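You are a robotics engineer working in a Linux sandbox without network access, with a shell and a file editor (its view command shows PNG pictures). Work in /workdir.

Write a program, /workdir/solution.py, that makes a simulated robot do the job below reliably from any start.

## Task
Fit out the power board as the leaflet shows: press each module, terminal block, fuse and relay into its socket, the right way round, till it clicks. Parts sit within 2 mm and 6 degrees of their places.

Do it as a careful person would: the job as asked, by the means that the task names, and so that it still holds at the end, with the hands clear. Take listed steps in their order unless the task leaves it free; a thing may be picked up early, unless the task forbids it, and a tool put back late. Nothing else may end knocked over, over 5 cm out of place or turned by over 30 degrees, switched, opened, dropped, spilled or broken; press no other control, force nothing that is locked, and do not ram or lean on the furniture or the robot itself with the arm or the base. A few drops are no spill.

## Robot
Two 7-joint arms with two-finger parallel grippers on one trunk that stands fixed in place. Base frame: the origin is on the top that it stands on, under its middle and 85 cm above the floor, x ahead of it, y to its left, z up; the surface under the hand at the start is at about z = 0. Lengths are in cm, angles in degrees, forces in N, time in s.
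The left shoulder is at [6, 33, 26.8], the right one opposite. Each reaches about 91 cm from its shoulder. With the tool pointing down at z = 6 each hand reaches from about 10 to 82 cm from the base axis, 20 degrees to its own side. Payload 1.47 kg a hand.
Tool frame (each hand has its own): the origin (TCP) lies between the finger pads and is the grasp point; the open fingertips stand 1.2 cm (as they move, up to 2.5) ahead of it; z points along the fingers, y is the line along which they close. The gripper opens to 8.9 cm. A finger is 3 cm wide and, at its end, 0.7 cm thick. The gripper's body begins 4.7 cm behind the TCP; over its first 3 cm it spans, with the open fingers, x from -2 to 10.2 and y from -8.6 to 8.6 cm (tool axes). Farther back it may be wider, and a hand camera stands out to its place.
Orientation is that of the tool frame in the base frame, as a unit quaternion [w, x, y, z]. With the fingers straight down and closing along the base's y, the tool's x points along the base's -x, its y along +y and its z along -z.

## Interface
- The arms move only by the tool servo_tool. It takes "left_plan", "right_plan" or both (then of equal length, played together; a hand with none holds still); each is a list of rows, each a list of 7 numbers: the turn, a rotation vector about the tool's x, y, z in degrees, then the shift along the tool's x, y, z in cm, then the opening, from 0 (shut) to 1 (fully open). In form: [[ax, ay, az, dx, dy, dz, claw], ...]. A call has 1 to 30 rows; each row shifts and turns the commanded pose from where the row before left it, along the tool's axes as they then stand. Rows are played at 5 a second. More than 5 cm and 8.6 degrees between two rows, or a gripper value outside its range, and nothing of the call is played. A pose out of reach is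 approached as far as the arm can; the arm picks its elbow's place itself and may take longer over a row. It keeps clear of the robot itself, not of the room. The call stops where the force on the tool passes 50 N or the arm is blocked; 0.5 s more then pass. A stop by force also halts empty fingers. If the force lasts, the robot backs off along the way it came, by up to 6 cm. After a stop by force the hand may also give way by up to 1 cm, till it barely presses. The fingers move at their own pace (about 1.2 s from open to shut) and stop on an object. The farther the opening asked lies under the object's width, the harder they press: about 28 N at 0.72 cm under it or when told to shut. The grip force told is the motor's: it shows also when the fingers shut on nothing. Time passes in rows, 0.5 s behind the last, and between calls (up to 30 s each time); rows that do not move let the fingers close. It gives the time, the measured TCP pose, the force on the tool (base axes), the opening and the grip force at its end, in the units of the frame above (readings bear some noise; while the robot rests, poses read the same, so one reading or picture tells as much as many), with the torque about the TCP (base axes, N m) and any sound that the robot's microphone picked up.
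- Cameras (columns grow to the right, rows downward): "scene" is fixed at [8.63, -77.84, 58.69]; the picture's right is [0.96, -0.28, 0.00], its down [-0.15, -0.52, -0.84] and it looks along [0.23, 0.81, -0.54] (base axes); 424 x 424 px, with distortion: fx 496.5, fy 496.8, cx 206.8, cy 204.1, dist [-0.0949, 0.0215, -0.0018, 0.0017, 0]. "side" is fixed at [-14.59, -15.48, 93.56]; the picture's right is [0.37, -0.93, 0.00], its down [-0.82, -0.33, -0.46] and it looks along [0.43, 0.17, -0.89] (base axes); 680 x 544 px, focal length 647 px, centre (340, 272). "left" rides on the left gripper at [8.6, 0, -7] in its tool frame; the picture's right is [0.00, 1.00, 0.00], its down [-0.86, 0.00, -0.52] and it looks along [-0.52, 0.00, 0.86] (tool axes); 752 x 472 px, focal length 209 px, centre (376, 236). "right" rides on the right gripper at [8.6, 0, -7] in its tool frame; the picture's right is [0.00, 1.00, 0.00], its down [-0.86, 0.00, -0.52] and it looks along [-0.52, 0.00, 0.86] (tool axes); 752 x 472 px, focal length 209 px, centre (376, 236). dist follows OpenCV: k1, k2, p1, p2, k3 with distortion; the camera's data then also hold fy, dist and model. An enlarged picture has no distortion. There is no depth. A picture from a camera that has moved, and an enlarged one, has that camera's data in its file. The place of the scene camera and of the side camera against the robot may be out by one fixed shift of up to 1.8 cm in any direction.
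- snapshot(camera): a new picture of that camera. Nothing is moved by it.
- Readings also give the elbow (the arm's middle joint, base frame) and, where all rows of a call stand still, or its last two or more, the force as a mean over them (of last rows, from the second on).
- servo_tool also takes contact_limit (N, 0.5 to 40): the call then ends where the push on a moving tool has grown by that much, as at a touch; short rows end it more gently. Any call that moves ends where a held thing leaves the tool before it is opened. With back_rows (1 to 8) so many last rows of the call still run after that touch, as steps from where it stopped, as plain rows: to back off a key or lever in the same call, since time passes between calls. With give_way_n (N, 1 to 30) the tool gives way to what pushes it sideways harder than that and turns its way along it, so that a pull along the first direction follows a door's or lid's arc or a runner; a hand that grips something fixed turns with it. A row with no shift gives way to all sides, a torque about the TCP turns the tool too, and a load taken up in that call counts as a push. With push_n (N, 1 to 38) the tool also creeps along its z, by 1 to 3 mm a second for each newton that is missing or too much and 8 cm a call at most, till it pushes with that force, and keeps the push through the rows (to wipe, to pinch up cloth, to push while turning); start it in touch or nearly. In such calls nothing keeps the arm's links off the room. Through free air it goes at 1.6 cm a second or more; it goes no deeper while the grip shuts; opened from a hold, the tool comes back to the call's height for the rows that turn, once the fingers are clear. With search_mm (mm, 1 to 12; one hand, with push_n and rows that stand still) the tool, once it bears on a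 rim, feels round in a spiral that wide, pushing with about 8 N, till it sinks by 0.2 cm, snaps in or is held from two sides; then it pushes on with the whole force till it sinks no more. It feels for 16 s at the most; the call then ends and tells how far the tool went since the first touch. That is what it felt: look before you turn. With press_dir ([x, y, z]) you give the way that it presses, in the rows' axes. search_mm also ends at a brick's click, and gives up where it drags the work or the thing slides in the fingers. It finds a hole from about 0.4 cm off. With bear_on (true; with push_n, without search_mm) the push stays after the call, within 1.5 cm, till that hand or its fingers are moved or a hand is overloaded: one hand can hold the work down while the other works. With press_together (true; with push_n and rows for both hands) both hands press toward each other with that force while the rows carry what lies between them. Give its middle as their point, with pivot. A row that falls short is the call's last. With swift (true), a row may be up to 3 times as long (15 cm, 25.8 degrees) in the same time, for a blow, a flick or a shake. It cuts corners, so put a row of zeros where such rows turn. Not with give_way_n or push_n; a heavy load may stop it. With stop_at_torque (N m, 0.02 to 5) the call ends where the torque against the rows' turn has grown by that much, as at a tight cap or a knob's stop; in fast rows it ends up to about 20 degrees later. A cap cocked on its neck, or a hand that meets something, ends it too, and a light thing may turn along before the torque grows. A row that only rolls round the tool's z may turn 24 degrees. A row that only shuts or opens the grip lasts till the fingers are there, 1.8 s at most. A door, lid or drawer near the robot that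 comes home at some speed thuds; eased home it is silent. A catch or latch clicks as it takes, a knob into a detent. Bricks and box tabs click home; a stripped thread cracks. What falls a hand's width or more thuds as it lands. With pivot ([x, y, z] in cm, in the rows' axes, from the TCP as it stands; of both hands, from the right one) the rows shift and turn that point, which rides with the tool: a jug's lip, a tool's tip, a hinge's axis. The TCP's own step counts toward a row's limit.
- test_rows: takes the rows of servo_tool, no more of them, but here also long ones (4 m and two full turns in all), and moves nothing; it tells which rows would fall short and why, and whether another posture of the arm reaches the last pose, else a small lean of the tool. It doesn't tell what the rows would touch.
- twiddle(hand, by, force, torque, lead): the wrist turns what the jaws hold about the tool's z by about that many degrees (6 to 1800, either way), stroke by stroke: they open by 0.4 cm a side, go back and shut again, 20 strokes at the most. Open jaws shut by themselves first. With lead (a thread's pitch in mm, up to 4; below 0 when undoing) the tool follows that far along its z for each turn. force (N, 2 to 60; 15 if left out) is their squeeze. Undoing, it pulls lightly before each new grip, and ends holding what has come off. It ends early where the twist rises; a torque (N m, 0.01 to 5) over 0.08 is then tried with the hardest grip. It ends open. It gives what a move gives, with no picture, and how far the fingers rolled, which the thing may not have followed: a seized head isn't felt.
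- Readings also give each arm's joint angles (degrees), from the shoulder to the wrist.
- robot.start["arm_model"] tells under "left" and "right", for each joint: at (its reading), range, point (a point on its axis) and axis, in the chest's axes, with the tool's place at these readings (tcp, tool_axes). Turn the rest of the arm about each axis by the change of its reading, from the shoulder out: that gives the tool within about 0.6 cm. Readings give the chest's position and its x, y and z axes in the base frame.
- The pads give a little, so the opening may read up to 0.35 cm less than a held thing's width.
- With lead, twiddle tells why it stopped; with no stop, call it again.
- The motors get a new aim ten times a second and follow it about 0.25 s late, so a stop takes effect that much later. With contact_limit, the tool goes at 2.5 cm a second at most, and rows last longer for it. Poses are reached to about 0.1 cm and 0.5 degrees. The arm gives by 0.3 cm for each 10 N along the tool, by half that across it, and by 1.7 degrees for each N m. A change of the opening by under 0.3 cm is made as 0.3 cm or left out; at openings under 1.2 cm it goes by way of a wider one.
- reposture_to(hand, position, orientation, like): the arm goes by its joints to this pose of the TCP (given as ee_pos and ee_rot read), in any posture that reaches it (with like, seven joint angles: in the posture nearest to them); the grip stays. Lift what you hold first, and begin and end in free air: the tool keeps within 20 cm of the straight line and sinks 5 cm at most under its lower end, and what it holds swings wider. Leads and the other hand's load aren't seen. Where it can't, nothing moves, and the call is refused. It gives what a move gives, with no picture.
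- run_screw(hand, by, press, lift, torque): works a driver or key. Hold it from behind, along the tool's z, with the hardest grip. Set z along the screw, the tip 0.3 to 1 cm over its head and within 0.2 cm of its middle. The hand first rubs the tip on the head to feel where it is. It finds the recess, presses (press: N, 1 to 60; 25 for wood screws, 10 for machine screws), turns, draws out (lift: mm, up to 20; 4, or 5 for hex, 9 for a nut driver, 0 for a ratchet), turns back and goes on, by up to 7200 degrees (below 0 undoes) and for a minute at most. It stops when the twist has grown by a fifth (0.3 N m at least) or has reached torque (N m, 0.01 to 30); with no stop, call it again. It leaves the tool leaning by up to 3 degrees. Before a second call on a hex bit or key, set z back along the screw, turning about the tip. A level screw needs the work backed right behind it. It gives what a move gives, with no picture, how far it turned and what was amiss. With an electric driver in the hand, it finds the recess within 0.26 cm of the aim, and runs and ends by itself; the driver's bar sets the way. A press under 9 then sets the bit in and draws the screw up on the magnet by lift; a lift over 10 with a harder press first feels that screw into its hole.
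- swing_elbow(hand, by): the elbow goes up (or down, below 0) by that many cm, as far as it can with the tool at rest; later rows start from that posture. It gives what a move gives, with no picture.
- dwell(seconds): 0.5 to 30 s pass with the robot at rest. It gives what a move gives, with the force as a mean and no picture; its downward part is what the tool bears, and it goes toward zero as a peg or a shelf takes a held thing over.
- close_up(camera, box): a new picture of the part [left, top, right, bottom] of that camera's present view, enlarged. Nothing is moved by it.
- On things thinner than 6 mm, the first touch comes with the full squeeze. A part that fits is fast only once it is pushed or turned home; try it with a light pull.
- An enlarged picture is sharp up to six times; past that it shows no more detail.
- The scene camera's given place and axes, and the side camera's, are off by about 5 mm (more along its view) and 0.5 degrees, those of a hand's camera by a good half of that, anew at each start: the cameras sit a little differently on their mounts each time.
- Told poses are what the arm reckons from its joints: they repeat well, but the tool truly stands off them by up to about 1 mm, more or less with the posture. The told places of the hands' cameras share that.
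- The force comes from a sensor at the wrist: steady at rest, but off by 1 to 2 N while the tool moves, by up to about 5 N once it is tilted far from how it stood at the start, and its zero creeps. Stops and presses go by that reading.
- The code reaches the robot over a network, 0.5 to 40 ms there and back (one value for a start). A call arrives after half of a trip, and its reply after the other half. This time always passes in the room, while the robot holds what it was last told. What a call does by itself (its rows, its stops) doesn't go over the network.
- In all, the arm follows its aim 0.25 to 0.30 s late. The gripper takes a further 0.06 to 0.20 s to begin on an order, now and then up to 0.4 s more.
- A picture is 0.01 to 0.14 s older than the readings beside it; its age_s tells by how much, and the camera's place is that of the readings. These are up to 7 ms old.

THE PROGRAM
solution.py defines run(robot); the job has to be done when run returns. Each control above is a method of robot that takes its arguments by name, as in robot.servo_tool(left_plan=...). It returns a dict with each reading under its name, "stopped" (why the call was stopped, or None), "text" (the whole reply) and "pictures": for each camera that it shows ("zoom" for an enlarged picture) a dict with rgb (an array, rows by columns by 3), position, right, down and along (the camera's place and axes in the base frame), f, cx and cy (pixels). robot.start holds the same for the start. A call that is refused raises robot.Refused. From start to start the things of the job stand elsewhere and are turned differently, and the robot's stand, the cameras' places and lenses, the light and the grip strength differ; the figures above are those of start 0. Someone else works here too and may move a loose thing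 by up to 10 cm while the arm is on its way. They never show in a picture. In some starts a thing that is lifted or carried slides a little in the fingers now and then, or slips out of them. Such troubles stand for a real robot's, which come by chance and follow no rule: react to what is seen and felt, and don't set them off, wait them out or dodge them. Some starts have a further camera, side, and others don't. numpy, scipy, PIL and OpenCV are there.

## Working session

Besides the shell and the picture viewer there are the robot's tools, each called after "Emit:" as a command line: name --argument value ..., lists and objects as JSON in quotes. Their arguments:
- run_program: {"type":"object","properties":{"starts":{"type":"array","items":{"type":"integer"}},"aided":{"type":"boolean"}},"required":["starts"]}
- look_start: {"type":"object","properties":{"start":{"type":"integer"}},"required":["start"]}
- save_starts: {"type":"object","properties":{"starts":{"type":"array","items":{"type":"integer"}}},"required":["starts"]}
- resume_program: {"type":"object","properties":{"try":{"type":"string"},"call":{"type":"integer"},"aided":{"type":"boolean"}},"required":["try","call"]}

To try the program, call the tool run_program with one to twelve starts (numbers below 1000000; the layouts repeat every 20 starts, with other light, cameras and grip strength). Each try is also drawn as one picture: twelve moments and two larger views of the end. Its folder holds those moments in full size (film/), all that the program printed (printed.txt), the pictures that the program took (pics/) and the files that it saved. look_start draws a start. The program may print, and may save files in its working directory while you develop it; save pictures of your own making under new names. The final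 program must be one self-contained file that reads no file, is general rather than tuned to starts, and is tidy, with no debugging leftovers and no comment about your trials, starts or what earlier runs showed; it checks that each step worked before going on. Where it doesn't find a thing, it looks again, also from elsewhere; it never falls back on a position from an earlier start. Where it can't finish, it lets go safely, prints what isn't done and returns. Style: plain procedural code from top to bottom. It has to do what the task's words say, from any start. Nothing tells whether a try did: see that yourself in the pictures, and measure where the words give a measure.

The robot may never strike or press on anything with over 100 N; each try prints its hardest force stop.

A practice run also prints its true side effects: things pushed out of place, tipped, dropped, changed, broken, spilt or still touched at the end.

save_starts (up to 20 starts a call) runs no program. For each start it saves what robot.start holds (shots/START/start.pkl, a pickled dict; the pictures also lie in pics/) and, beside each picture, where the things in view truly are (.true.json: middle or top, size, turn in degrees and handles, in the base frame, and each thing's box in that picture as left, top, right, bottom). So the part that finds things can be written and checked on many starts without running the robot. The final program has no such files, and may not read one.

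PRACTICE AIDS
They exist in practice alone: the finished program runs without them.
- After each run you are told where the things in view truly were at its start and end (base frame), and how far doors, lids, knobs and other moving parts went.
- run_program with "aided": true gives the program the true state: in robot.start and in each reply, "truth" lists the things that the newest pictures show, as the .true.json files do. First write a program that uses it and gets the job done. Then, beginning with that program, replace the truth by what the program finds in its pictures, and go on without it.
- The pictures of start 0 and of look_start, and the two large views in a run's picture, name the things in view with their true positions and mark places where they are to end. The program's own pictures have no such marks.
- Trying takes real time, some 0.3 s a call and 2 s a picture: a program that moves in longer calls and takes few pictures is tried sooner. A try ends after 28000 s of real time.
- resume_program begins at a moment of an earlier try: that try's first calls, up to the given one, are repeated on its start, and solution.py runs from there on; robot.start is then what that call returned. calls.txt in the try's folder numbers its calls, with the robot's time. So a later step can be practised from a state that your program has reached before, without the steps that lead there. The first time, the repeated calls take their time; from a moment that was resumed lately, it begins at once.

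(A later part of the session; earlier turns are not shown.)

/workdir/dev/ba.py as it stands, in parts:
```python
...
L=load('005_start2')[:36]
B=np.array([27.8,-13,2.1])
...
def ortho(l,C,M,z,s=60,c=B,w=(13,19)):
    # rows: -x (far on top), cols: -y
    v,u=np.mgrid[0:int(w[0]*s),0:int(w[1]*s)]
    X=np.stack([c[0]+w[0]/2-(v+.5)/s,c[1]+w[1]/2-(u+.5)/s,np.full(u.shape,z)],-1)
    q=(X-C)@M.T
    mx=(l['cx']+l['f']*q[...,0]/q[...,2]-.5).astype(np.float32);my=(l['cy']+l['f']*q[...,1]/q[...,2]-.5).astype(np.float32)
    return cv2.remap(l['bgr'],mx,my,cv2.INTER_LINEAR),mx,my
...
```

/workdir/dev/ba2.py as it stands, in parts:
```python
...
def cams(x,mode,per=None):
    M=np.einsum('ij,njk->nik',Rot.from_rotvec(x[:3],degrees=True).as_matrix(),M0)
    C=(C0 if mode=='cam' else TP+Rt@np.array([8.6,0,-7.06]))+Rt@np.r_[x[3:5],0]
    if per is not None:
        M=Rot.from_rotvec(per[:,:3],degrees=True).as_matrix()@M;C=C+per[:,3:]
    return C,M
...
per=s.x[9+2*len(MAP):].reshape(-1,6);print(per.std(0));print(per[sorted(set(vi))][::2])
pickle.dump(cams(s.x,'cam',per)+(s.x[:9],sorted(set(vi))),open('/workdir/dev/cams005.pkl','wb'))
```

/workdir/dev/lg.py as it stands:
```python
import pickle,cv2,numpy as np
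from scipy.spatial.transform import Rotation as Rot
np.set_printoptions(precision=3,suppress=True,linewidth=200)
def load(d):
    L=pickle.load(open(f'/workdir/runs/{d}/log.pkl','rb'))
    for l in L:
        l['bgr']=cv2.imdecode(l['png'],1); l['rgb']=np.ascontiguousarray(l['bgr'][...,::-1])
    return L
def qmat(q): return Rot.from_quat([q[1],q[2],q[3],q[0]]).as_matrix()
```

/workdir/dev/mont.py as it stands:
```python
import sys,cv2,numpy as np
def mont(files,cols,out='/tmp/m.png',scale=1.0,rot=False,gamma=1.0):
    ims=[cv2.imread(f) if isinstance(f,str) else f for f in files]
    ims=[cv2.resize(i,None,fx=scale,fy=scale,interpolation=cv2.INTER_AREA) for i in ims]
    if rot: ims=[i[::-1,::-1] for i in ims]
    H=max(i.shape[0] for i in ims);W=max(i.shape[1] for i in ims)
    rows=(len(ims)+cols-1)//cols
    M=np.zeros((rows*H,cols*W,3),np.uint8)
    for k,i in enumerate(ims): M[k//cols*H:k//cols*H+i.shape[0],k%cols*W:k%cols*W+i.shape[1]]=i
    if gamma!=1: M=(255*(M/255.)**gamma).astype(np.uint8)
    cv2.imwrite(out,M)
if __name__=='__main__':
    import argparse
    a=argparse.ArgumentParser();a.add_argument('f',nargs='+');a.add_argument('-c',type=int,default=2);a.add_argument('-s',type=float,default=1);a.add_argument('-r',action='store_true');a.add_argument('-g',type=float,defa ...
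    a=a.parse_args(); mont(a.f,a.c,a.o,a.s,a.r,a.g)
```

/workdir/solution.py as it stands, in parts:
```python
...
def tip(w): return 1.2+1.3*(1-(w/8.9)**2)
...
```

View /tmp/m.png

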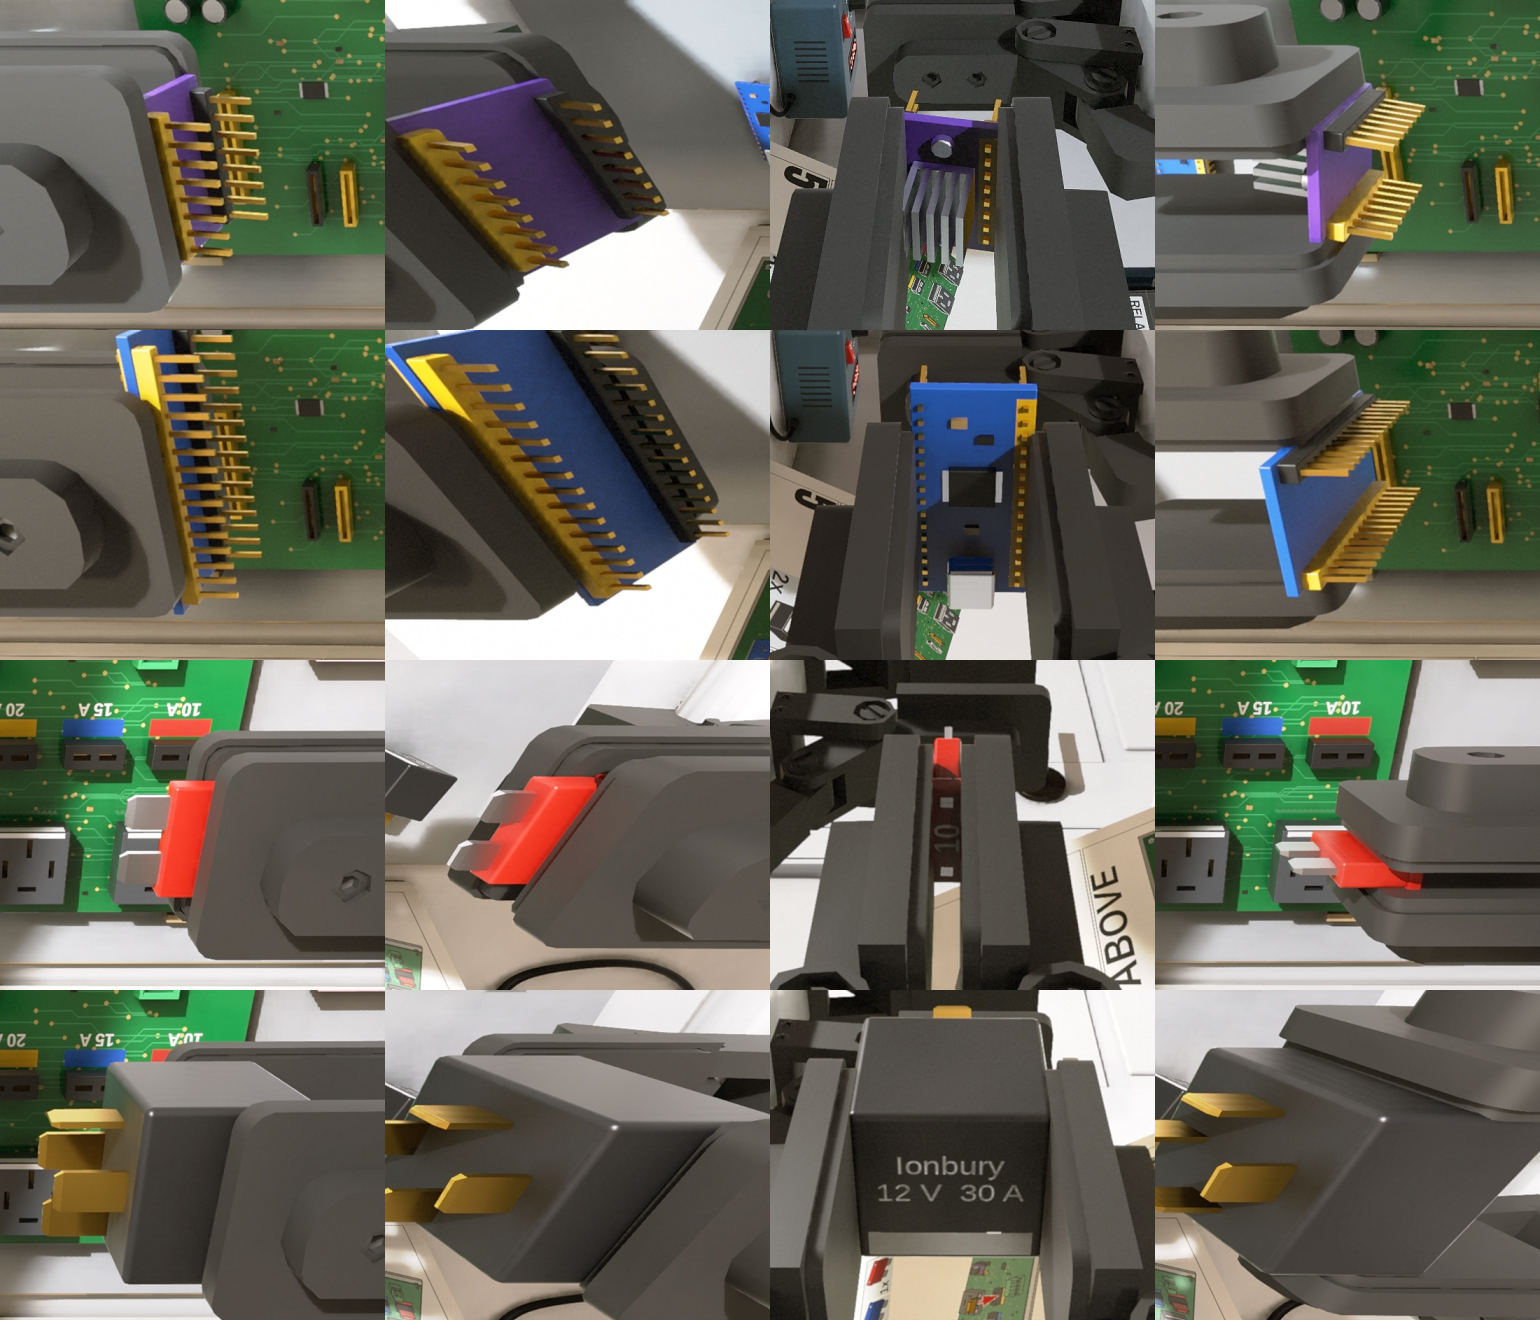

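```bash
cd /workdir
mkdir -p src; cat > src/a_head.py <<'E'
"""Fits out the power board in the leaflet's order: modules, terminal blocks, fuses, relays.

Lengths are in cm and angles in degrees. A pose is a 4 x 4 matrix.
"""
import itertools
from types import SimpleNamespace as Record

import cv2
import numpy as np
from scipy.spatial.transform import Rotation


# ---------------------------------------------------------------- poses

def pose(rot=np.eye(3), pos=(0, 0, 0)):
    T = np.eye(4)
    T[:3, :3], T[:3, 3] = rot, pos
    return T


def shift(x=0.0, y=0.0, z=0.0):
    return pose(pos=(x, y, z))


def turn(x=0.0, y=0.0, z=0.0):
    return pose(Rotation.from_rotvec([x, y, z], degrees=True).as_matrix())


def inverse(T):
    return pose(T[:3, :3].T, -T[:3, :3].T @ T[:3, 3])


def carry(T, points):
    return np.asarray(points, float) @ T[:3, :3].T + T[:3, 3]


def turn_vector(rot):
    return Rotation.from_matrix(rot).as_rotvec(degrees=True)


def unit(v):
    return v / (np.linalg.norm(v, axis=-1, keepdims=True) + 1e-12)


def apart(A, B):
    """Distance and angle between two poses."""
    return np.linalg.norm(A[:3, 3] - B[:3, 3]), np.linalg.norm(turn_vector(A[:3, :3].T @ B[:3, :3]))


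E
cat > src/c_fit.py <<'E'
# ---------------------------------------------------------------- fitting a model's edges to pictures

def project(view, points):
    """Pixel positions and depths of points given in the base frame."""
    q = (points - view.eye[:3, 3]) @ view.eye[:3, :3]
    depth = np.maximum(q[..., 2], 1e-3)
    return view.centre + view.f * q[..., :2] / depth[..., None], depth


def rays(view, pixels):
    flat = (np.asarray(pixels, float) - view.centre) / view.f
    return np.concatenate([flat, np.ones(flat.shape[:-1] + (1,))], -1) @ view.eye[:3, :3].T


def sample(image, pixels):
    grid = np.asarray(pixels, np.float32)
    return cv2.remap(image, grid[..., 0], grid[..., 1], cv2.INTER_LINEAR, borderMode=cv2.BORDER_REPLICATE)


def first_hit(model, origins, directions):
    """For each ray the first box that it meets (-1 for none) and how far along the ray that is."""
    slope = (1 / np.where(abs(directions) < 1e-9, 1e-9, directions)).astype(np.float32)
    origins = np.broadcast_to(origins, directions.shape).astype(np.float32)
    near, far = np.float32(0), np.float32(1e9)
    for axis in range(3):
        a = (model.low[:, axis].astype(np.float32) - origins[:, axis, None]) * slope[:, axis, None]
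        b = (model.high[:, axis].astype(np.float32) - origins[:, axis, None]) * slope[:, axis, None]
        near, far = np.maximum(near, np.minimum(a, b)), np.minimum(far, np.maximum(a, b))
    near = np.where(near <= far, near, np.inf)
    reach = near.min(1)
    return np.where(np.isfinite(reach), near.argmin(1), -1), reach


def hidden(view, points):
    """Which points lie outside the picture, or behind something known to stand in its way."""
    pixels, depth = project(view, points)
    height, width = view.image.shape[:2]
    out = (depth < 1) | (pixels < 3).any(-1) | (pixels[..., 0] > width - 4) | (pixels[..., 1] > height - 4)
    for model, T in view.blockers:
        eye = carry(inverse(T), view.eye[:3, 3])
        out |= first_hit(model, eye, carry(inverse(T), points) - eye)[1] < 0.998
    return out


def outline(model, T, view):
    """The points on the model's edges that a view shows, and the change of colour to expect across each."""
    edge, eye = model.edge, carry(inverse(T), view.eye[:3, 3])
    sight = eye - edge.point
    index = np.nonzero(((sight * edge.face1).sum(1) > 0) != ((sight * edge.face2).sum(1) > 0))[0]
    index = index[~hidden(view, carry(T, edge.point[index]))]
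    point, corner, box = edge.point[index], edge.face1[index] + edge.face2[index], edge.box[index]
    outward = unit(np.cross(np.cross(edge.face1[index], edge.face2[index]), sight[index]))
    outward *= np.sign((outward * corner).sum(1))[:, None]
    inside, reach = first_hit(model, eye, point - 0.008 * outward - eye)
    outside, _ = first_hit(model, eye, point + 0.02 * outward - eye)
    inner, outer = model.paint[box], np.where(outside < 0, PAINT_INDEX["bench"], model.paint[outside])
    keep = (inside == box) & (inner != outer)
    point = point + model.bevel[box, None] * (outward - corner)
    pixel = project(view, carry(T, point))[0]
    along = unit(project(view, carry(T, point + 0.01 * np.cross(edge.face1[index], edge.face2[index])))[0] - pixel)
    normal = along[:, ::-1] * [1, -1]
    normal *= np.sign((normal * (project(view, carry(T, point + 0.01 * outward))[0] - pixel)).sum(1))[:, None]
    change = EDGE_COLOUR[inner, outer]
    keep &= change.any(1)
    return Record(index=index[keep], point=point[keep], pixel=pixel[keep], normal=normal[keep], change=change[keep])


def edge_profiles(view, line, reach):
    """How strongly the picture shows the expected change at each whole step across the edge points."""
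    steps = np.arange(-reach - 1, reach + 2)
    across = line.pixel[:, None] + steps[None, :, None] * line.normal[:, None]
    along = (line.normal[:, ::-1] * [1, -1])[:, None] * 1.5
    colours = sum(sample(view.image, across + k * along) for k in (-1, 0, 1)) / 3
    level = colours.mean(2)
    level = 0.5 * level.mean(1, keepdims=True) + 0.25 * (level[:, :-2] + level[:, 2:]) + 12
    return ((colours[:, :-2] - colours[:, 2:]) * line.change[:, None]).sum(2) / level


def nearest_peaks(profile, expected, window):
    """The offset and strength of the best edge near the expected offset in each profile."""
    reach = profile.shape[1] // 2
    steps = np.arange(1 - reach, reach)
    middle = profile[:, 1:-1]
    peak = (middle >= profile[:, :-2]) & (middle > profile[:, 2:]) & (middle > 0)
    merit = np.sqrt(np.where(peak, middle, 0)) * np.exp(-0.5 * ((steps - expected[:, None]) / window) ** 2)
    rows, best = np.arange(len(profile)), merit.argmax(1)
    a, b, c = profile[rows, best], profile[rows, best + 1], profile[rows, best + 2]
    offset = steps[best] + np.clip(0.5 * (a - c) / np.minimum(a - 2 * b + c, -1e-6), -0.5, 0.5)
    return offset, np.where(merit[rows, best] > 1e-4, np.clip(b / 0.16 - 0.2, 0, 1), 0)


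def fit_edges(terms, start, spread, windows=(0.12, 0.06, 0.03, 0.015), prior=None):
    """Finds the numbers x that lay model edges on picture edges.

    Each term is (model, view, placing), where placing(x) is the model's pose as that view has it. spread says
    how far each number may stray from prior. Returns x and the share of the edges that the pictures confirm.
    """
    x, spread = np.array(start, float), np.asarray(spread, float)
    prior = x.copy() if prior is None else prior
    support = 0.0
    for window in windows:
        found = []
        for model, view, placing in terms:
            T = placing(x)
            line = outline(model, T, view)
            if len(line.point) < 4:
                continue
            scale = view.f / project(view, T[None, :3, 3])[1][0]
            width = max(window * scale, 0.9)
            slopes = np.zeros((len(line.point), len(x)))
            for k in np.nonzero(spread)[0]:
                moved = placing(x + 1e-3 * (np.arange(len(x)) == k))
                if abs(moved - T).max() > 0:
                    slopes[:, k] = ((project(view, carry(moved, line.point))[0] - line.pixel) * line.normal).sum(1) / 1e-3
            found.append((edge_profiles(view, line, int(2.5 * width) + 2), slopes, width, max(0.025 * scale, 1.2)))
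        if not found:
            return x, 0.0
        step = np.zeros(len(x))
        for narrowing in (1.0, 0.8, 0.6, 0.5):
            normal_matrix = np.diag(1 / np.maximum(spread, 1e-6) ** 2)
            pull, agreement = normal_matrix @ (prior - x), []
            for profile, slopes, width, tolerance in found:
                offset, strength = nearest_peaks(profile, slopes @ step, width * narrowing)
                miss = offset - slopes @ step
                weight = 0.5 * strength / (1 + (miss / (width * narrowing)) ** 2) ** 2 / width
                normal_matrix += slopes.T @ (slopes * weight[:, None])
                pull += slopes.T @ (weight * offset)
                agreement.append(strength * np.exp(-0.5 * (miss / tolerance) ** 2))
            step = np.linalg.solve(normal_matrix, pull)
        x += step
        support = np.concatenate(agreement).mean()
    return x, support


def nudged(T, x):
    """T turned by x[3:6] about its own origin and shifted by x[:3], both along the base's axes."""
    return pose(turn(*x[3:6])[:3, :3] @ T[:3, :3], T[:3, 3] + x[:3])


def fit_pose(model, T, views, spread=(0.5, 0.5, 0.5, 15, 15, 15), windows=(0.12, 0.08, 0.05, 0.03, 0.015)):
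    x, support = fit_edges([(model, view, lambda x: nudged(T, x)) for view in views], np.zeros(6), spread, windows)
    return nudged(T, x), support


E
cat > src/b_models.py <<'E'
# ---------------------------------------------------------------- what the kit looks like

PAINTS = {"bench": (120, 120, 120), "black": (30, 30, 30), "white": (220, 220, 220), "metal": (130, 130, 130),
          "hole": (5, 5, 5), "gold": (150, 105, 30), "yellow": (170, 125, 10), "red": (170, 22, 15),
          "blue": (18, 50, 150), "pcb blue": (22, 65, 140), "purple": (75, 30, 135), "green": (40, 130, 55),
          "pcb green": (18, 75, 35), "pink": (200, 130, 160), "print": (90, 90, 90)}
PAINT_INDEX = {name: k for k, name in enumerate(PAINTS)}


def edge_colour(inner, outer):
    """The direction in colour space along which an edge between two paints is looked for."""
    change = np.subtract(PAINTS[inner], PAINTS[outer], dtype=float)
    brightness = 0.3
    if "print" in (inner, outer) or (outer == "bench" and inner not in ("black", "white", "hole")):
        brightness = 0.0
    return unit(change - (1 - brightness) * change.mean())


EDGE_COLOUR = np.array([[edge_colour(inner, outer) for outer in PAINTS] for inner in PAINTS])


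def block(xs, ys, zs, paint, bevel=0.0, edges=True):
    """A box; a single number stands for a span to both sides of zero."""
    spans = [sorted(span) if np.ndim(span) else (-span, span) for span in (xs, ys, zs)]
    return Record(low=[s[0] for s in spans], high=[s[1] for s in spans], paint=paint, bevel=bevel, edges=edges)


def about(middle, half):
    return middle - half, middle + half


def build_model(blocks, spacing=0.12):
    """The boxes as arrays, with points spread along their edges."""
    model = Record(low=np.array([b.low for b in blocks], float), high=np.array([b.high for b in blocks], float),
                   paint=np.array([PAINT_INDEX[b.paint] for b in blocks]), bevel=np.array([b.bevel for b in blocks]))
    rows = []
    for k, b in enumerate(blocks):
        size = model.high[k] - model.low[k]
        for axis, side1, side2 in itertools.product(range(3), (0, 1), (0, 1)):
            count = int((size[axis] - 2 * b.bevel) / spacing) if b.edges else 0
            face1, face2 = np.eye(3)[(axis + 1) % 3], np.eye(3)[(axis + 2) % 3]
            for n in range(count):
                along = (b.bevel + (n + 0.5) / count * (size[axis] - 2 * b.bevel)) * np.eye(3)[axis]
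                point = model.low[k] + along + size * (side1 * face1 + side2 * face2)
                rows.append([*point, *face1 * (2 * side1 - 1), *face2 * (2 * side2 - 1), k])
    rows = np.array(rows).reshape(-1, 10)
    model.edge = Record(point=rows[:, :3], face1=rows[:, 3:6], face2=rows[:, 6:9], box=rows[:, 9].astype(int))
    return model


E
cat > dev/lib.py <<'E'
import sys,glob
for _f in sorted(glob.glob('/workdir/src/[a-y]_*.py')): exec(compile(open(_f).read(),_f,'exec'))
np.set_printoptions(precision=3,suppress=True,linewidth=200)
def mkview(l,C=None,M=None):
    if C is None: C,M=l['position'],np.array([l['right'],l['down'],l['along']])
    M=Rotation.from_matrix(M).as_matrix()
    return Record(image=cv2.GaussianBlur(l['rgb'].astype(np.float32),(0,0),0.8),eye=pose(M.T,C),f=l['f'],centre=np.array([l['cx'],l['cy']])-0.5,blockers=[])
def draw(view,items,gamma=0.7,r=1,up=1):
    im=np.ascontiguousarray((255*(np.clip(view.image,0,255)/255)**gamma).astype(np.uint8)[...,::-1])
    if up!=1: im=cv2.resize(im,None,fx=up,fy=up,interpolation=cv2.INTER_CUBIC)
    for model,T in items:
        for p in outline(model,T,view).pixel: cv2.circle(im,tuple((((p+.5)*up-.5)*16).round().astype(int)),16*r,(255,0,255) ,-1,cv2.LINE_AA,4)
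    return im
def crop(im,view,X,r,size=None,up=1):
    p,d=project(view,np.array([X],float));r=int(r*view.f/d[0]*up)
    M=np.float32([[1,0,r-p[0,0]*up],[0,1,r-p[0,1]*up]]);o=cv2.warpAffine(im,M,(2*r,2*r))
    return cv2.resize(o,(size,size),interpolation=cv2.INTER_AREA) if size else o
E
cd dev; python3 -c "
from ba import *
from mont import mont
C,M,x,_=pickle.load(open('cams005.pkl','rb'))
o=ortho(L[0],C[0],M[0],2.45,75,w=(13,20))[0]; o2=ortho(L[26],C[26],M[26],2.45,75,w=(13,20))[0]
o[800:]=o2[800:]
o=(255*(o/255.)**.7).astype(np.uint8)
for i in range(21): cv2.line(o,(i*75,0),(i*75,12),(255,255,255)); cv2.putText(o,str(10-i),(i*75-8,26),0,.4,(255,255,255))
for i in range(14): cv2.line(o,(0,int(i*75+37.5)),(12,int(i*75+37.5)),(255,0,255)); cv2.putText(o,str(6-i),(14,int(i*75+42)),0,.4,(255,0,255))
cv2.imwrite('/tmp/m.png',o);print(C[0]-B,C[26]-B)
"
```

```text
[ 0.026  0.267 19.998] [-2.036 -0.079 19.969]
```

View /tmp/m.png

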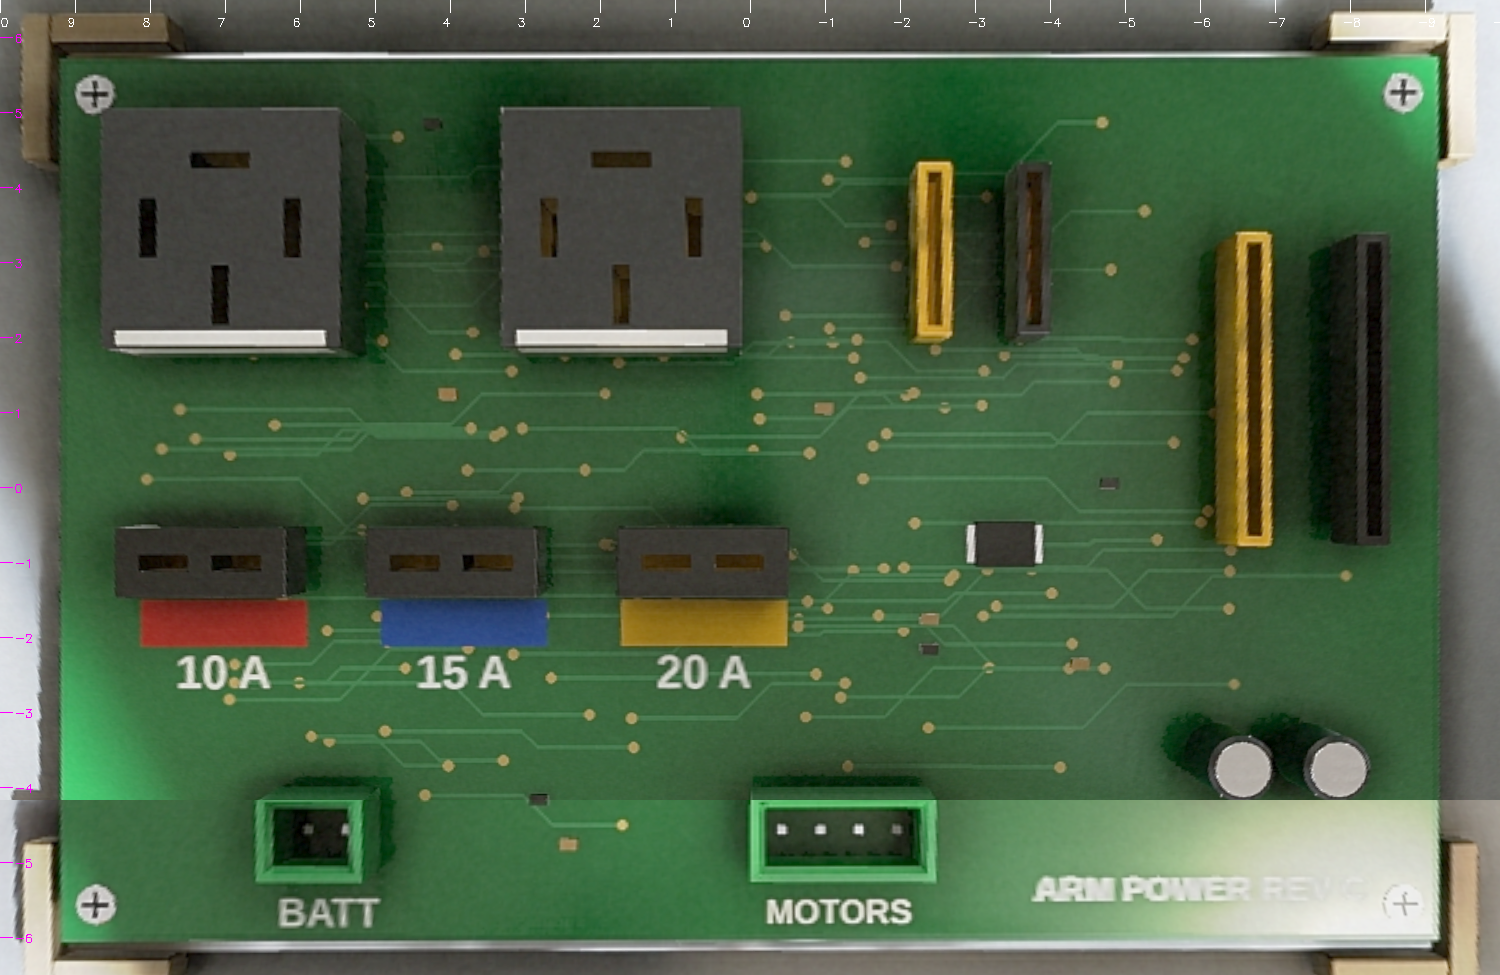

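```bash
cd /workdir/dev; cat > pfit.py <<'E'
from lib import *
import pickle
from lg import load,qmat
from mont import mont
def pfit(fn,P,sig,groups,windows=(0.12,0.08,0.05,0.03,0.02,0.015,0.015),spacing=0.1,verbose=True,viewsig=None):
    """groups: list of [T, views, posespread]; fits params P (dict) and poses; optional per-view shift"""
    keys=[k for k in P]
    for window in windows:
        blocks=fn(Record(**P)); model=build_model(blocks,spacing); e=model.edge
        size=model.high-model.low
        frac=(e.point-model.low[e.box])/size[e.box]
        D=[]
        for k in keys:
            b2=fn(Record(**{**P,k:P[k]+1e-4})); lo=np.array([b.low for b in b2]);hi=np.array([b.high for b in b2])
            D.append(((lo-model.low)[e.box]*(1-frac)+(hi-model.high)[e.box]*frac)/1e-4)
        nv=sum(len(g[1]) for g in groups)
        n=len(keys)+6*len(groups)+3*nv; found=[]; vi=0
        for gi,(T,views,_) in enumerate(groups):
            for v in views:
                line=outline(model,T,v); vi+=1
                if len(line.point)<4: continue
                scale=v.f/project(v,T[None,:3,3])[1][0]; width=max(window*scale,0.9)
                J=np.zeros((len(line.point),n))
                sl=lambda X:((project(v,X)[0]-line.pixel)*line.normal).sum(1)/1e-3
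                for k in range(len(keys)): J[:,k]=sl(carry(T,line.point+1e-3*D[k][line.index]))
                for k in range(6): J[:,len(keys)+6*gi+k]=sl(carry(nudged(T,1e-3*np.eye(6)[k]),line.point))
                o=len(keys)+6*len(groups)+3*(vi-1); J[:,o:o+3]=-J[:,len(keys)+6*gi:len(keys)+6*gi+3]
                found.append((edge_profiles(v,line,int(2.5*width)+2),J,width,scale))
        spread=np.r_[[sig.get(k,0.05) for k in keys],np.concatenate([g[2] for g in groups]),np.full(3*nv,viewsig or 1e-5)]
        step=np.zeros(n)
        for nar in (1,.8,.6,.5):
            A=np.diag(1/np.maximum(spread,1e-6)**2);b=np.zeros(n);res=[]
            for prof,J,width,scale in found:
                off,st=nearest_peaks(prof,J@step,width*nar);miss=off-J@step
                w=0.5*st/(1+(miss/(width*nar))**2)**2/width
                A+=J.T@(J*w[:,None]);b+=J.T@(w*off);res.append(abs(miss[st>.3])/scale)
            step=np.linalg.solve(A,b)
        for k,key in enumerate(keys): P[key]+=step[k]
        vi=0
        for gi,g in enumerate(groups):
            g[0]=nudged(g[0],step[len(keys)+6*gi:][:6])
            for v in g[1]: v.eye[:3,3]+=step[len(keys)+6*len(groups)+3*vi:][:3]; vi+=1
    sd=np.sqrt(np.diag(np.linalg.inv(A)))
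    if verbose:
        print(' '.join(f'{k}={P[k]:.3f}'+('?' if sd[i]>0.01 else '') for i,k in enumerate(keys))); print('median miss',np.median(np.concatenate(res)))
        for g in groups: print(g[0][:3,3],turn_vector(g[0][:3,:3]))
    return build_model(fn(Record(**P)),spacing)
def views005():
    L=load('005_start2');C,M,x,_=pickle.load(open('/workdir/dev/cams005.pkl','rb'))
    V=[mkview(l,C[i],M[i]) for i,l in enumerate(L[:36])]
    CAMR=np.array([[0,1,0],[-0.8557,0,-0.5175],[-0.5175,0,0.8557]])
    for l in L[36:]:
        M0=np.array([l['right'],l['down'],l['along']])
        if l['hand']=='right': V.append(mkview(l,l['position']+M0.T@CAMR@np.r_[x[3:5],0],turn(*x[:3])[:3,:3]@M0))
        else: V.append(mkview(l))
    return L,V
E
cat > fb.py <<'E'
from pfit import *
L,V=views005()
def fn(p):
    B=[block(p.px,p.py,(-0.16,0),'pcb green'),block(p.px+.06,p.py+.02,(-0.9,-.17),'metal',edges=False)]
    for y in (p.r1,p.r2):
        B+=[block(about(p.rx,p.rs),about(y,p.rs),(0,p.rh),'black'),block((p.rx+p.s0,p.rx+p.s1),about(y,p.sy),(p.rh,p.rh+.005),'white'),
            block((p.rx-p.rs-.005,p.rx-p.rs),about(y,p.sy),(p.sz0,p.sz1),'white')]
        B+=[block(about(p.rx+p.a1,p.at),about(y,p.al),(p.rh,p.rh+.002),'hole'),block(about(p.rx-p.a2,p.al),about(y,p.at),(p.rh,p.rh+.002),'hole')]
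        B+=[block(about(p.rx+p.a4,p.al),about(y+s*p.a3,p.at),(p.rh,p.rh+.002),'hole') for s in(1,-1)]
    for y,c in((p.f1,'red'),(p.f2,'blue'),(p.f3,'yellow')):
        B+=[block(about(p.fx,p.fa),about(y,p.fb),(0,p.fh),'black'),block((p.l0,p.l1),about(y,p.ly),(0,p.lz),c)]
        B+=[block(about(p.fx+p.fo,p.ft),about(y+s*p.fs,p.fl),(p.fh,p.fh+.002),'hole') for s in(1,-1)]
    for y,w in((p.t1,p.w1),(p.t2,p.w2)):
        B+=[block(about(p.tx,p.ta),about(y,w),(0,p.th),'green'),block(about(p.tx+p.to,p.ta-p.tw),about(y,w-p.tw),(p.th,p.th+.002),'hole')]
    for x,y,g,l in((p.dx,p.dy,p.dg,p.dl),(p.cx,p.cy,p.cg,p.cl)):
        for s,c in((1,'yellow'),(-1,'black')):
            B+=[block(about(x,l),about(y+s*g,p.hw),(0,p.hh),c),block(about(x,l-p.he),about(y+s*g,p.hs),(p.hh,p.hh+.002),'hole')]
    B+=[block(about(p.ix,p.ia),about(p.iy,p.ib),(0,p.ih),'black')]
    return B
P=dict(px=5.9,py=9.2,r1=6.6,r2=1.6,rx=3.4,rs=1.5,rh=1.2,s0=-1.47,s1=-1.27,sy=1.33,sz0=.75,sz1=1.1,a1=.84,a2=.84,a3=.91,a4=0,at=.1,al=.375,f1=7,f2=3.8,f3=.6,fx=-.8,fa=.45,fb=1.1,fh=.8,l0=-1.97,l1=-1.35,ly=1.1,lz=.004,fo=0,ft=.09,fs=.465,fl=.32,
 t1=5.6,t2=-1.2,w1=.68,w2=1.19,tx=-4.4,ta=.6,th=.9,tw=.17,to=0,dx=3.2,dy=-3,dg=.635,dl=1.14,cx=1.4,cy=-7.2,cg=.762,cl=2.0,hw=.22,hh=.85,he=.13,hs=.09,ix=-.6,iy=-3.4,ia=.3,ib=.4,ih=.15)
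G=[[shift(27.65,-12.98,2.45),V[:36],[.3,.3,.1,1,1,1]]]
m=pfit(fn,P,{'lz':1e-4},G,spacing=.15)
mont([draw(V[i],[(m,G[0][0])]) for i in (0,19,12,34)],2)
E
time python3 fb.py
```

```text
px=5.887 py=9.183 r1=6.604 r2=1.604 rx=3.393 rs=1.489 rh=1.292 s0=-1.463 s1=-1.272 sy=1.310 sz0=0.757 sz1=1.184 a1=0.848 a2=0.902 a3=0.900 a4=0.008 at=0.104 al=0.369 f1=7.002 f2=3.803 f3=0.603 fx=-0.802 fa=0.442 fb=1.089 fh=0.887 l0=-1.958 l1=-1.342 ly=1.107 lz=0.004 fo=0.002 ft=0.104 fs=0.465 fl=0.313 t1=5.603 t2=-1.196 w1=0.678 w2=1.186 tx=-4.400 ta=0.569 th=0.807 tw=0.196 to=-0.000 dx=3.198 dy=-2.996 dg=0.635 dl=1.101 cx=1.399 cy=-7.195 cg=0.762 cl=1.990 hw=0.211 hh=0.847 he=0.119 hs=0.093 ix=-0.600 iy=-3.397 ia=0.295 ib=0.390 ih=0.120
median miss 0.0036472605043133136
[ 27.647 -12.989   2.456] [-0.087  0.08   0.056]
real	0m4.576s
user	0m5.497s
sys	0m0.613s
```

View /tmp/m.png

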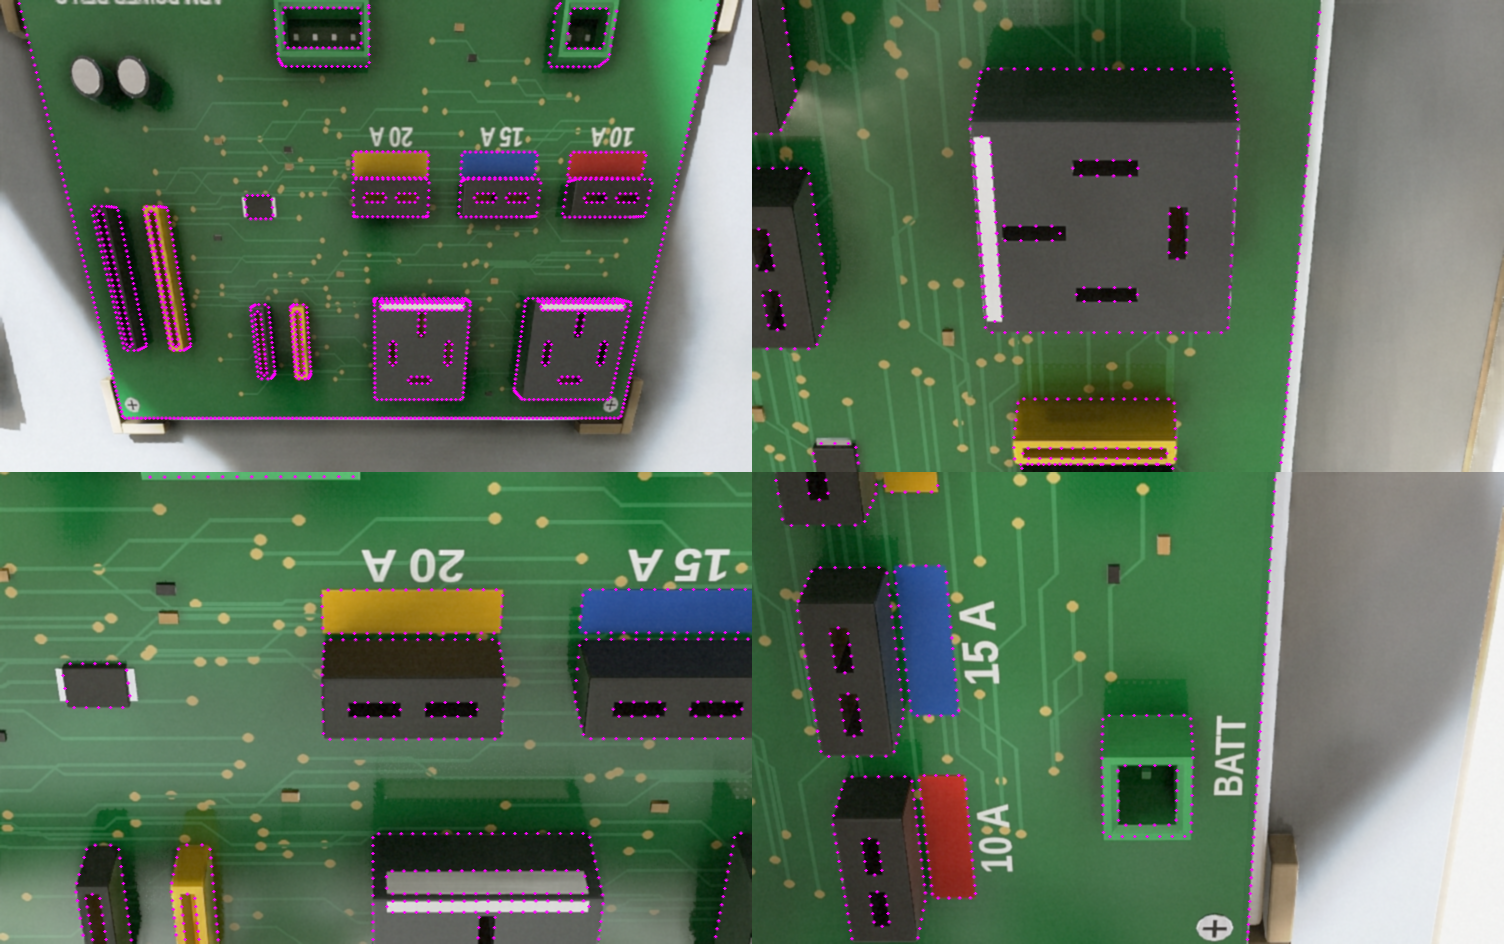

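```bash
cd /workdir; cat > src/b_models2.py <<'E'
# The board's frame: origin in the middle of its top face, x toward the relays, y toward the red fuse.
# A part's frame: origin in the middle of the face that comes to rest on its socket, axes as the board's once fitted.
RELAY_SEATS = [(3.4, 6.6, 1.3), (3.4, 1.6, 1.3)]
FUSE_SEATS = {"red": (-0.8, 7.0, 0.9), "blue": (-0.8, 3.8, 0.9), "yellow": (-0.8, 0.6, 0.9)}
TERMINAL_SEATS = {2: (-4.4, 5.6, 0.8), 4: (-4.4, -1.2, 0.8)}
DRIVER_SEAT, CONTROLLER_SEAT = (3.2, -3.0, 0.85), (1.4, -7.2, 0.85)
BOARD_OVER_MAT, MAT_HEIGHT = 1.1, 0.9


def board_blocks():
    blocks = [block(5.89, 9.19, (-0.16, 0), "pcb green"), block(about(-0.6, 0.3), about(-3.4, 0.39), (0, 0.12), "black")]
    for x, y, top in RELAY_SEATS:
        blocks += [block(about(x, 1.49), about(y, 1.49), (0, top), "black"),
                   block((x - 1.458, x - 1.268), about(y, 1.31), (top, top + 0.003), "white"),
                   block((x - 1.5, x - 1.49), about(y, 1.31), (0.76, 1.19), "white")]
    for colour, (x, y, top) in FUSE_SEATS.items():
        blocks += [block(about(x, 0.445), about(y, 1.09), (0, top - 0.01), "black"),
                   block((x - 1.157, x - 0.543), about(y, 1.105), (0, 0.004), colour)]
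    for poles, (x, y, top) in TERMINAL_SEATS.items():
        blocks += [block(about(x, 0.57), about(y, 0.254 * poles + 0.17), (0, top), "green"),
                   block(about(x, 0.373), about(y, 0.254 * poles - 0.026), (top, top + 0.003), "hole")]
    for (x, y, top), length, row in ((DRIVER_SEAT, 1.1, 0.635), (CONTROLLER_SEAT, 1.99, 0.762)):
        blocks += [block(about(x, length), about(y + row, 0.21), (0, top), "yellow"),
                   block(about(x, length), about(y - row, 0.21), (0, top), "black")]
    return blocks


BOARD = build_model(board_blocks(), 0.2)
E
cd dev; cat > he.py <<'E'
from pfit import *
EYE=pose(np.array([[0,1,0],[-0.8557,0,-0.5175],[-0.5175,0,0.8557]]).T,[8.6,0,-7.03]); EYE[:3,:3]=Rotation.from_matrix(EYE[:3,:3]).as_matrix()
def calib(run,hand,B0):
    L=load(run); 
    off=np.array([l['position']-(np.array(l['state'][hand+'_ee_pos'])+mkview(l).eye[:3,:3]@EYE[:3,:3].T@EYE[:3,3]) for l in L if l['hand']==hand])
    print('offset',off.mean(0),off.std(0)); off=off.mean(0)
    V=[mkview(l) for l in L if l['hand']==hand and l['tag']=='board']
    for v in V: v.eye[:3,3]-=off
    def corr(x): return pose(turn(*x[9:12])[:3,:3],x[6:9])
    terms=[(BOARD,v,lambda x,v=v: v.eye@inverse(corr(x))@inverse(v.eye)@nudged(B0,x)) for v in V]
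    x,s=fit_edges(terms,np.zeros(12),[.5,.5,.5,1,1,2,.5,.5,.5,.5,.5,.5],(0.5,.3,.2,.12,.06,.03,.015))
    print(run,hand,nudged(B0,x)[:3,3],x[3:],s)
    for v in V:
        v.eye=v.eye@corr(x); T,s=fit_pose(BOARD,nudged(B0,x),[v],spread=(.1,.1,.1,.05,.05,.05)); print('   ',T[:3,3]-nudged(B0,x)[:3,3],round(s,2),end='')
    print()
    return off,corr(x)
if __name__=='__main__':
    out={}
    for run in('006_start2','006_start22'):
        for h in('left','right'): out[run,h]=calib(run,h,shift(27.8,-13,2.0))
    pickle.dump(out,open('he006.pkl','wb'))
E
time python3 he.py
```

```text
offset [ 0.049 -0.022 -0.03 ] [0.017 0.018 0.023]
006_start2 left [ 27.788 -13.009   2.089] [ 0.018  0.296 -0.15  -0.112 -0.14   0.709  0.084 -0.166  0.061] 0.7181967315752982
    [ 0.003 -0.01  -0.007] 0.81    [-0.004  0.003  0.008] 0.72    [-0.008  0.008  0.   ] 0.8    [ 0.005  0.005 -0.013] 0.8    [-0.002  0.013 -0.044] 0.66    [-0.002 -0.003  0.015] 0.69    [ 0.015  0.01  -0.051] 0.6    [0.007 0.011 0.001] 0.81
offset [-0.166  0.027  0.045] [0.027 0.023 0.021]
006_start2 right [ 27.83  -13.038   2.139] [-0.088  0.19   0.174  0.198  0.043  0.318  0.132 -0.059 -0.19 ] 0.6101893090627382
    [-0.003  0.003  0.014] 0.82    [-0.032 -0.001 -0.005] 0.77    [-0.001  0.04  -0.014] 0.83    [ 0.012  0.001 -0.049] 0.81    [-0.006 -0.006  0.002] 0.65    [0.001 0.006 0.013] 0.75    [ 0.033 -0.024  0.042] 0.73    [0.021 0.053 0.01 ] 0.85
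offset [-0.064  0.082 -0.028] [0.021 0.022 0.021]
006_start22 left [ 27.812 -13.048   2.129] [-0.055  0.13   0.127  0.078  0.238 -0.324 -0.233  0.143 -0.427] 0.6908769898816937
    [-0.001  0.002  0.004] 0.79    [ 0.003 -0.006  0.01 ] 0.63    [ 0.016 -0.007 -0.015] 0.75    [ 0.006  0.006 -0.023] 0.73    [-0.     0.04  -0.065] 0.66    [-0.001 -0.002  0.014] 0.64    [-0.001 -0.005 -0.049] 0.64    [-0.001  0.009 -0.02 ] 0.8
offset [-0.016 -0.136  0.056] [0.023 0.018 0.026]
006_start22 right [ 27.794 -13.022   2.058] [-0.092  0.021 -0.051 -0.15  -0.154 -0.7   -0.038 -0.058  0.037] 0.6846392019891683
    [-0.005  0.009 -0.031] 0.78    [ 0.007 -0.001  0.027] 0.64    [ 0.028 -0.014 -0.021] 0.79    [ 0.006  0.015 -0.011] 0.82    [-0.01  -0.012 -0.022] 0.57    [ 0.018 -0.003  0.014] 0.69    [-0.011 -0.003  0.009] 0.68    [ 0.013  0.001 -0.021] 0.82
real	0m6.969s
user	0m6.479s
sys	0m0.484s
```

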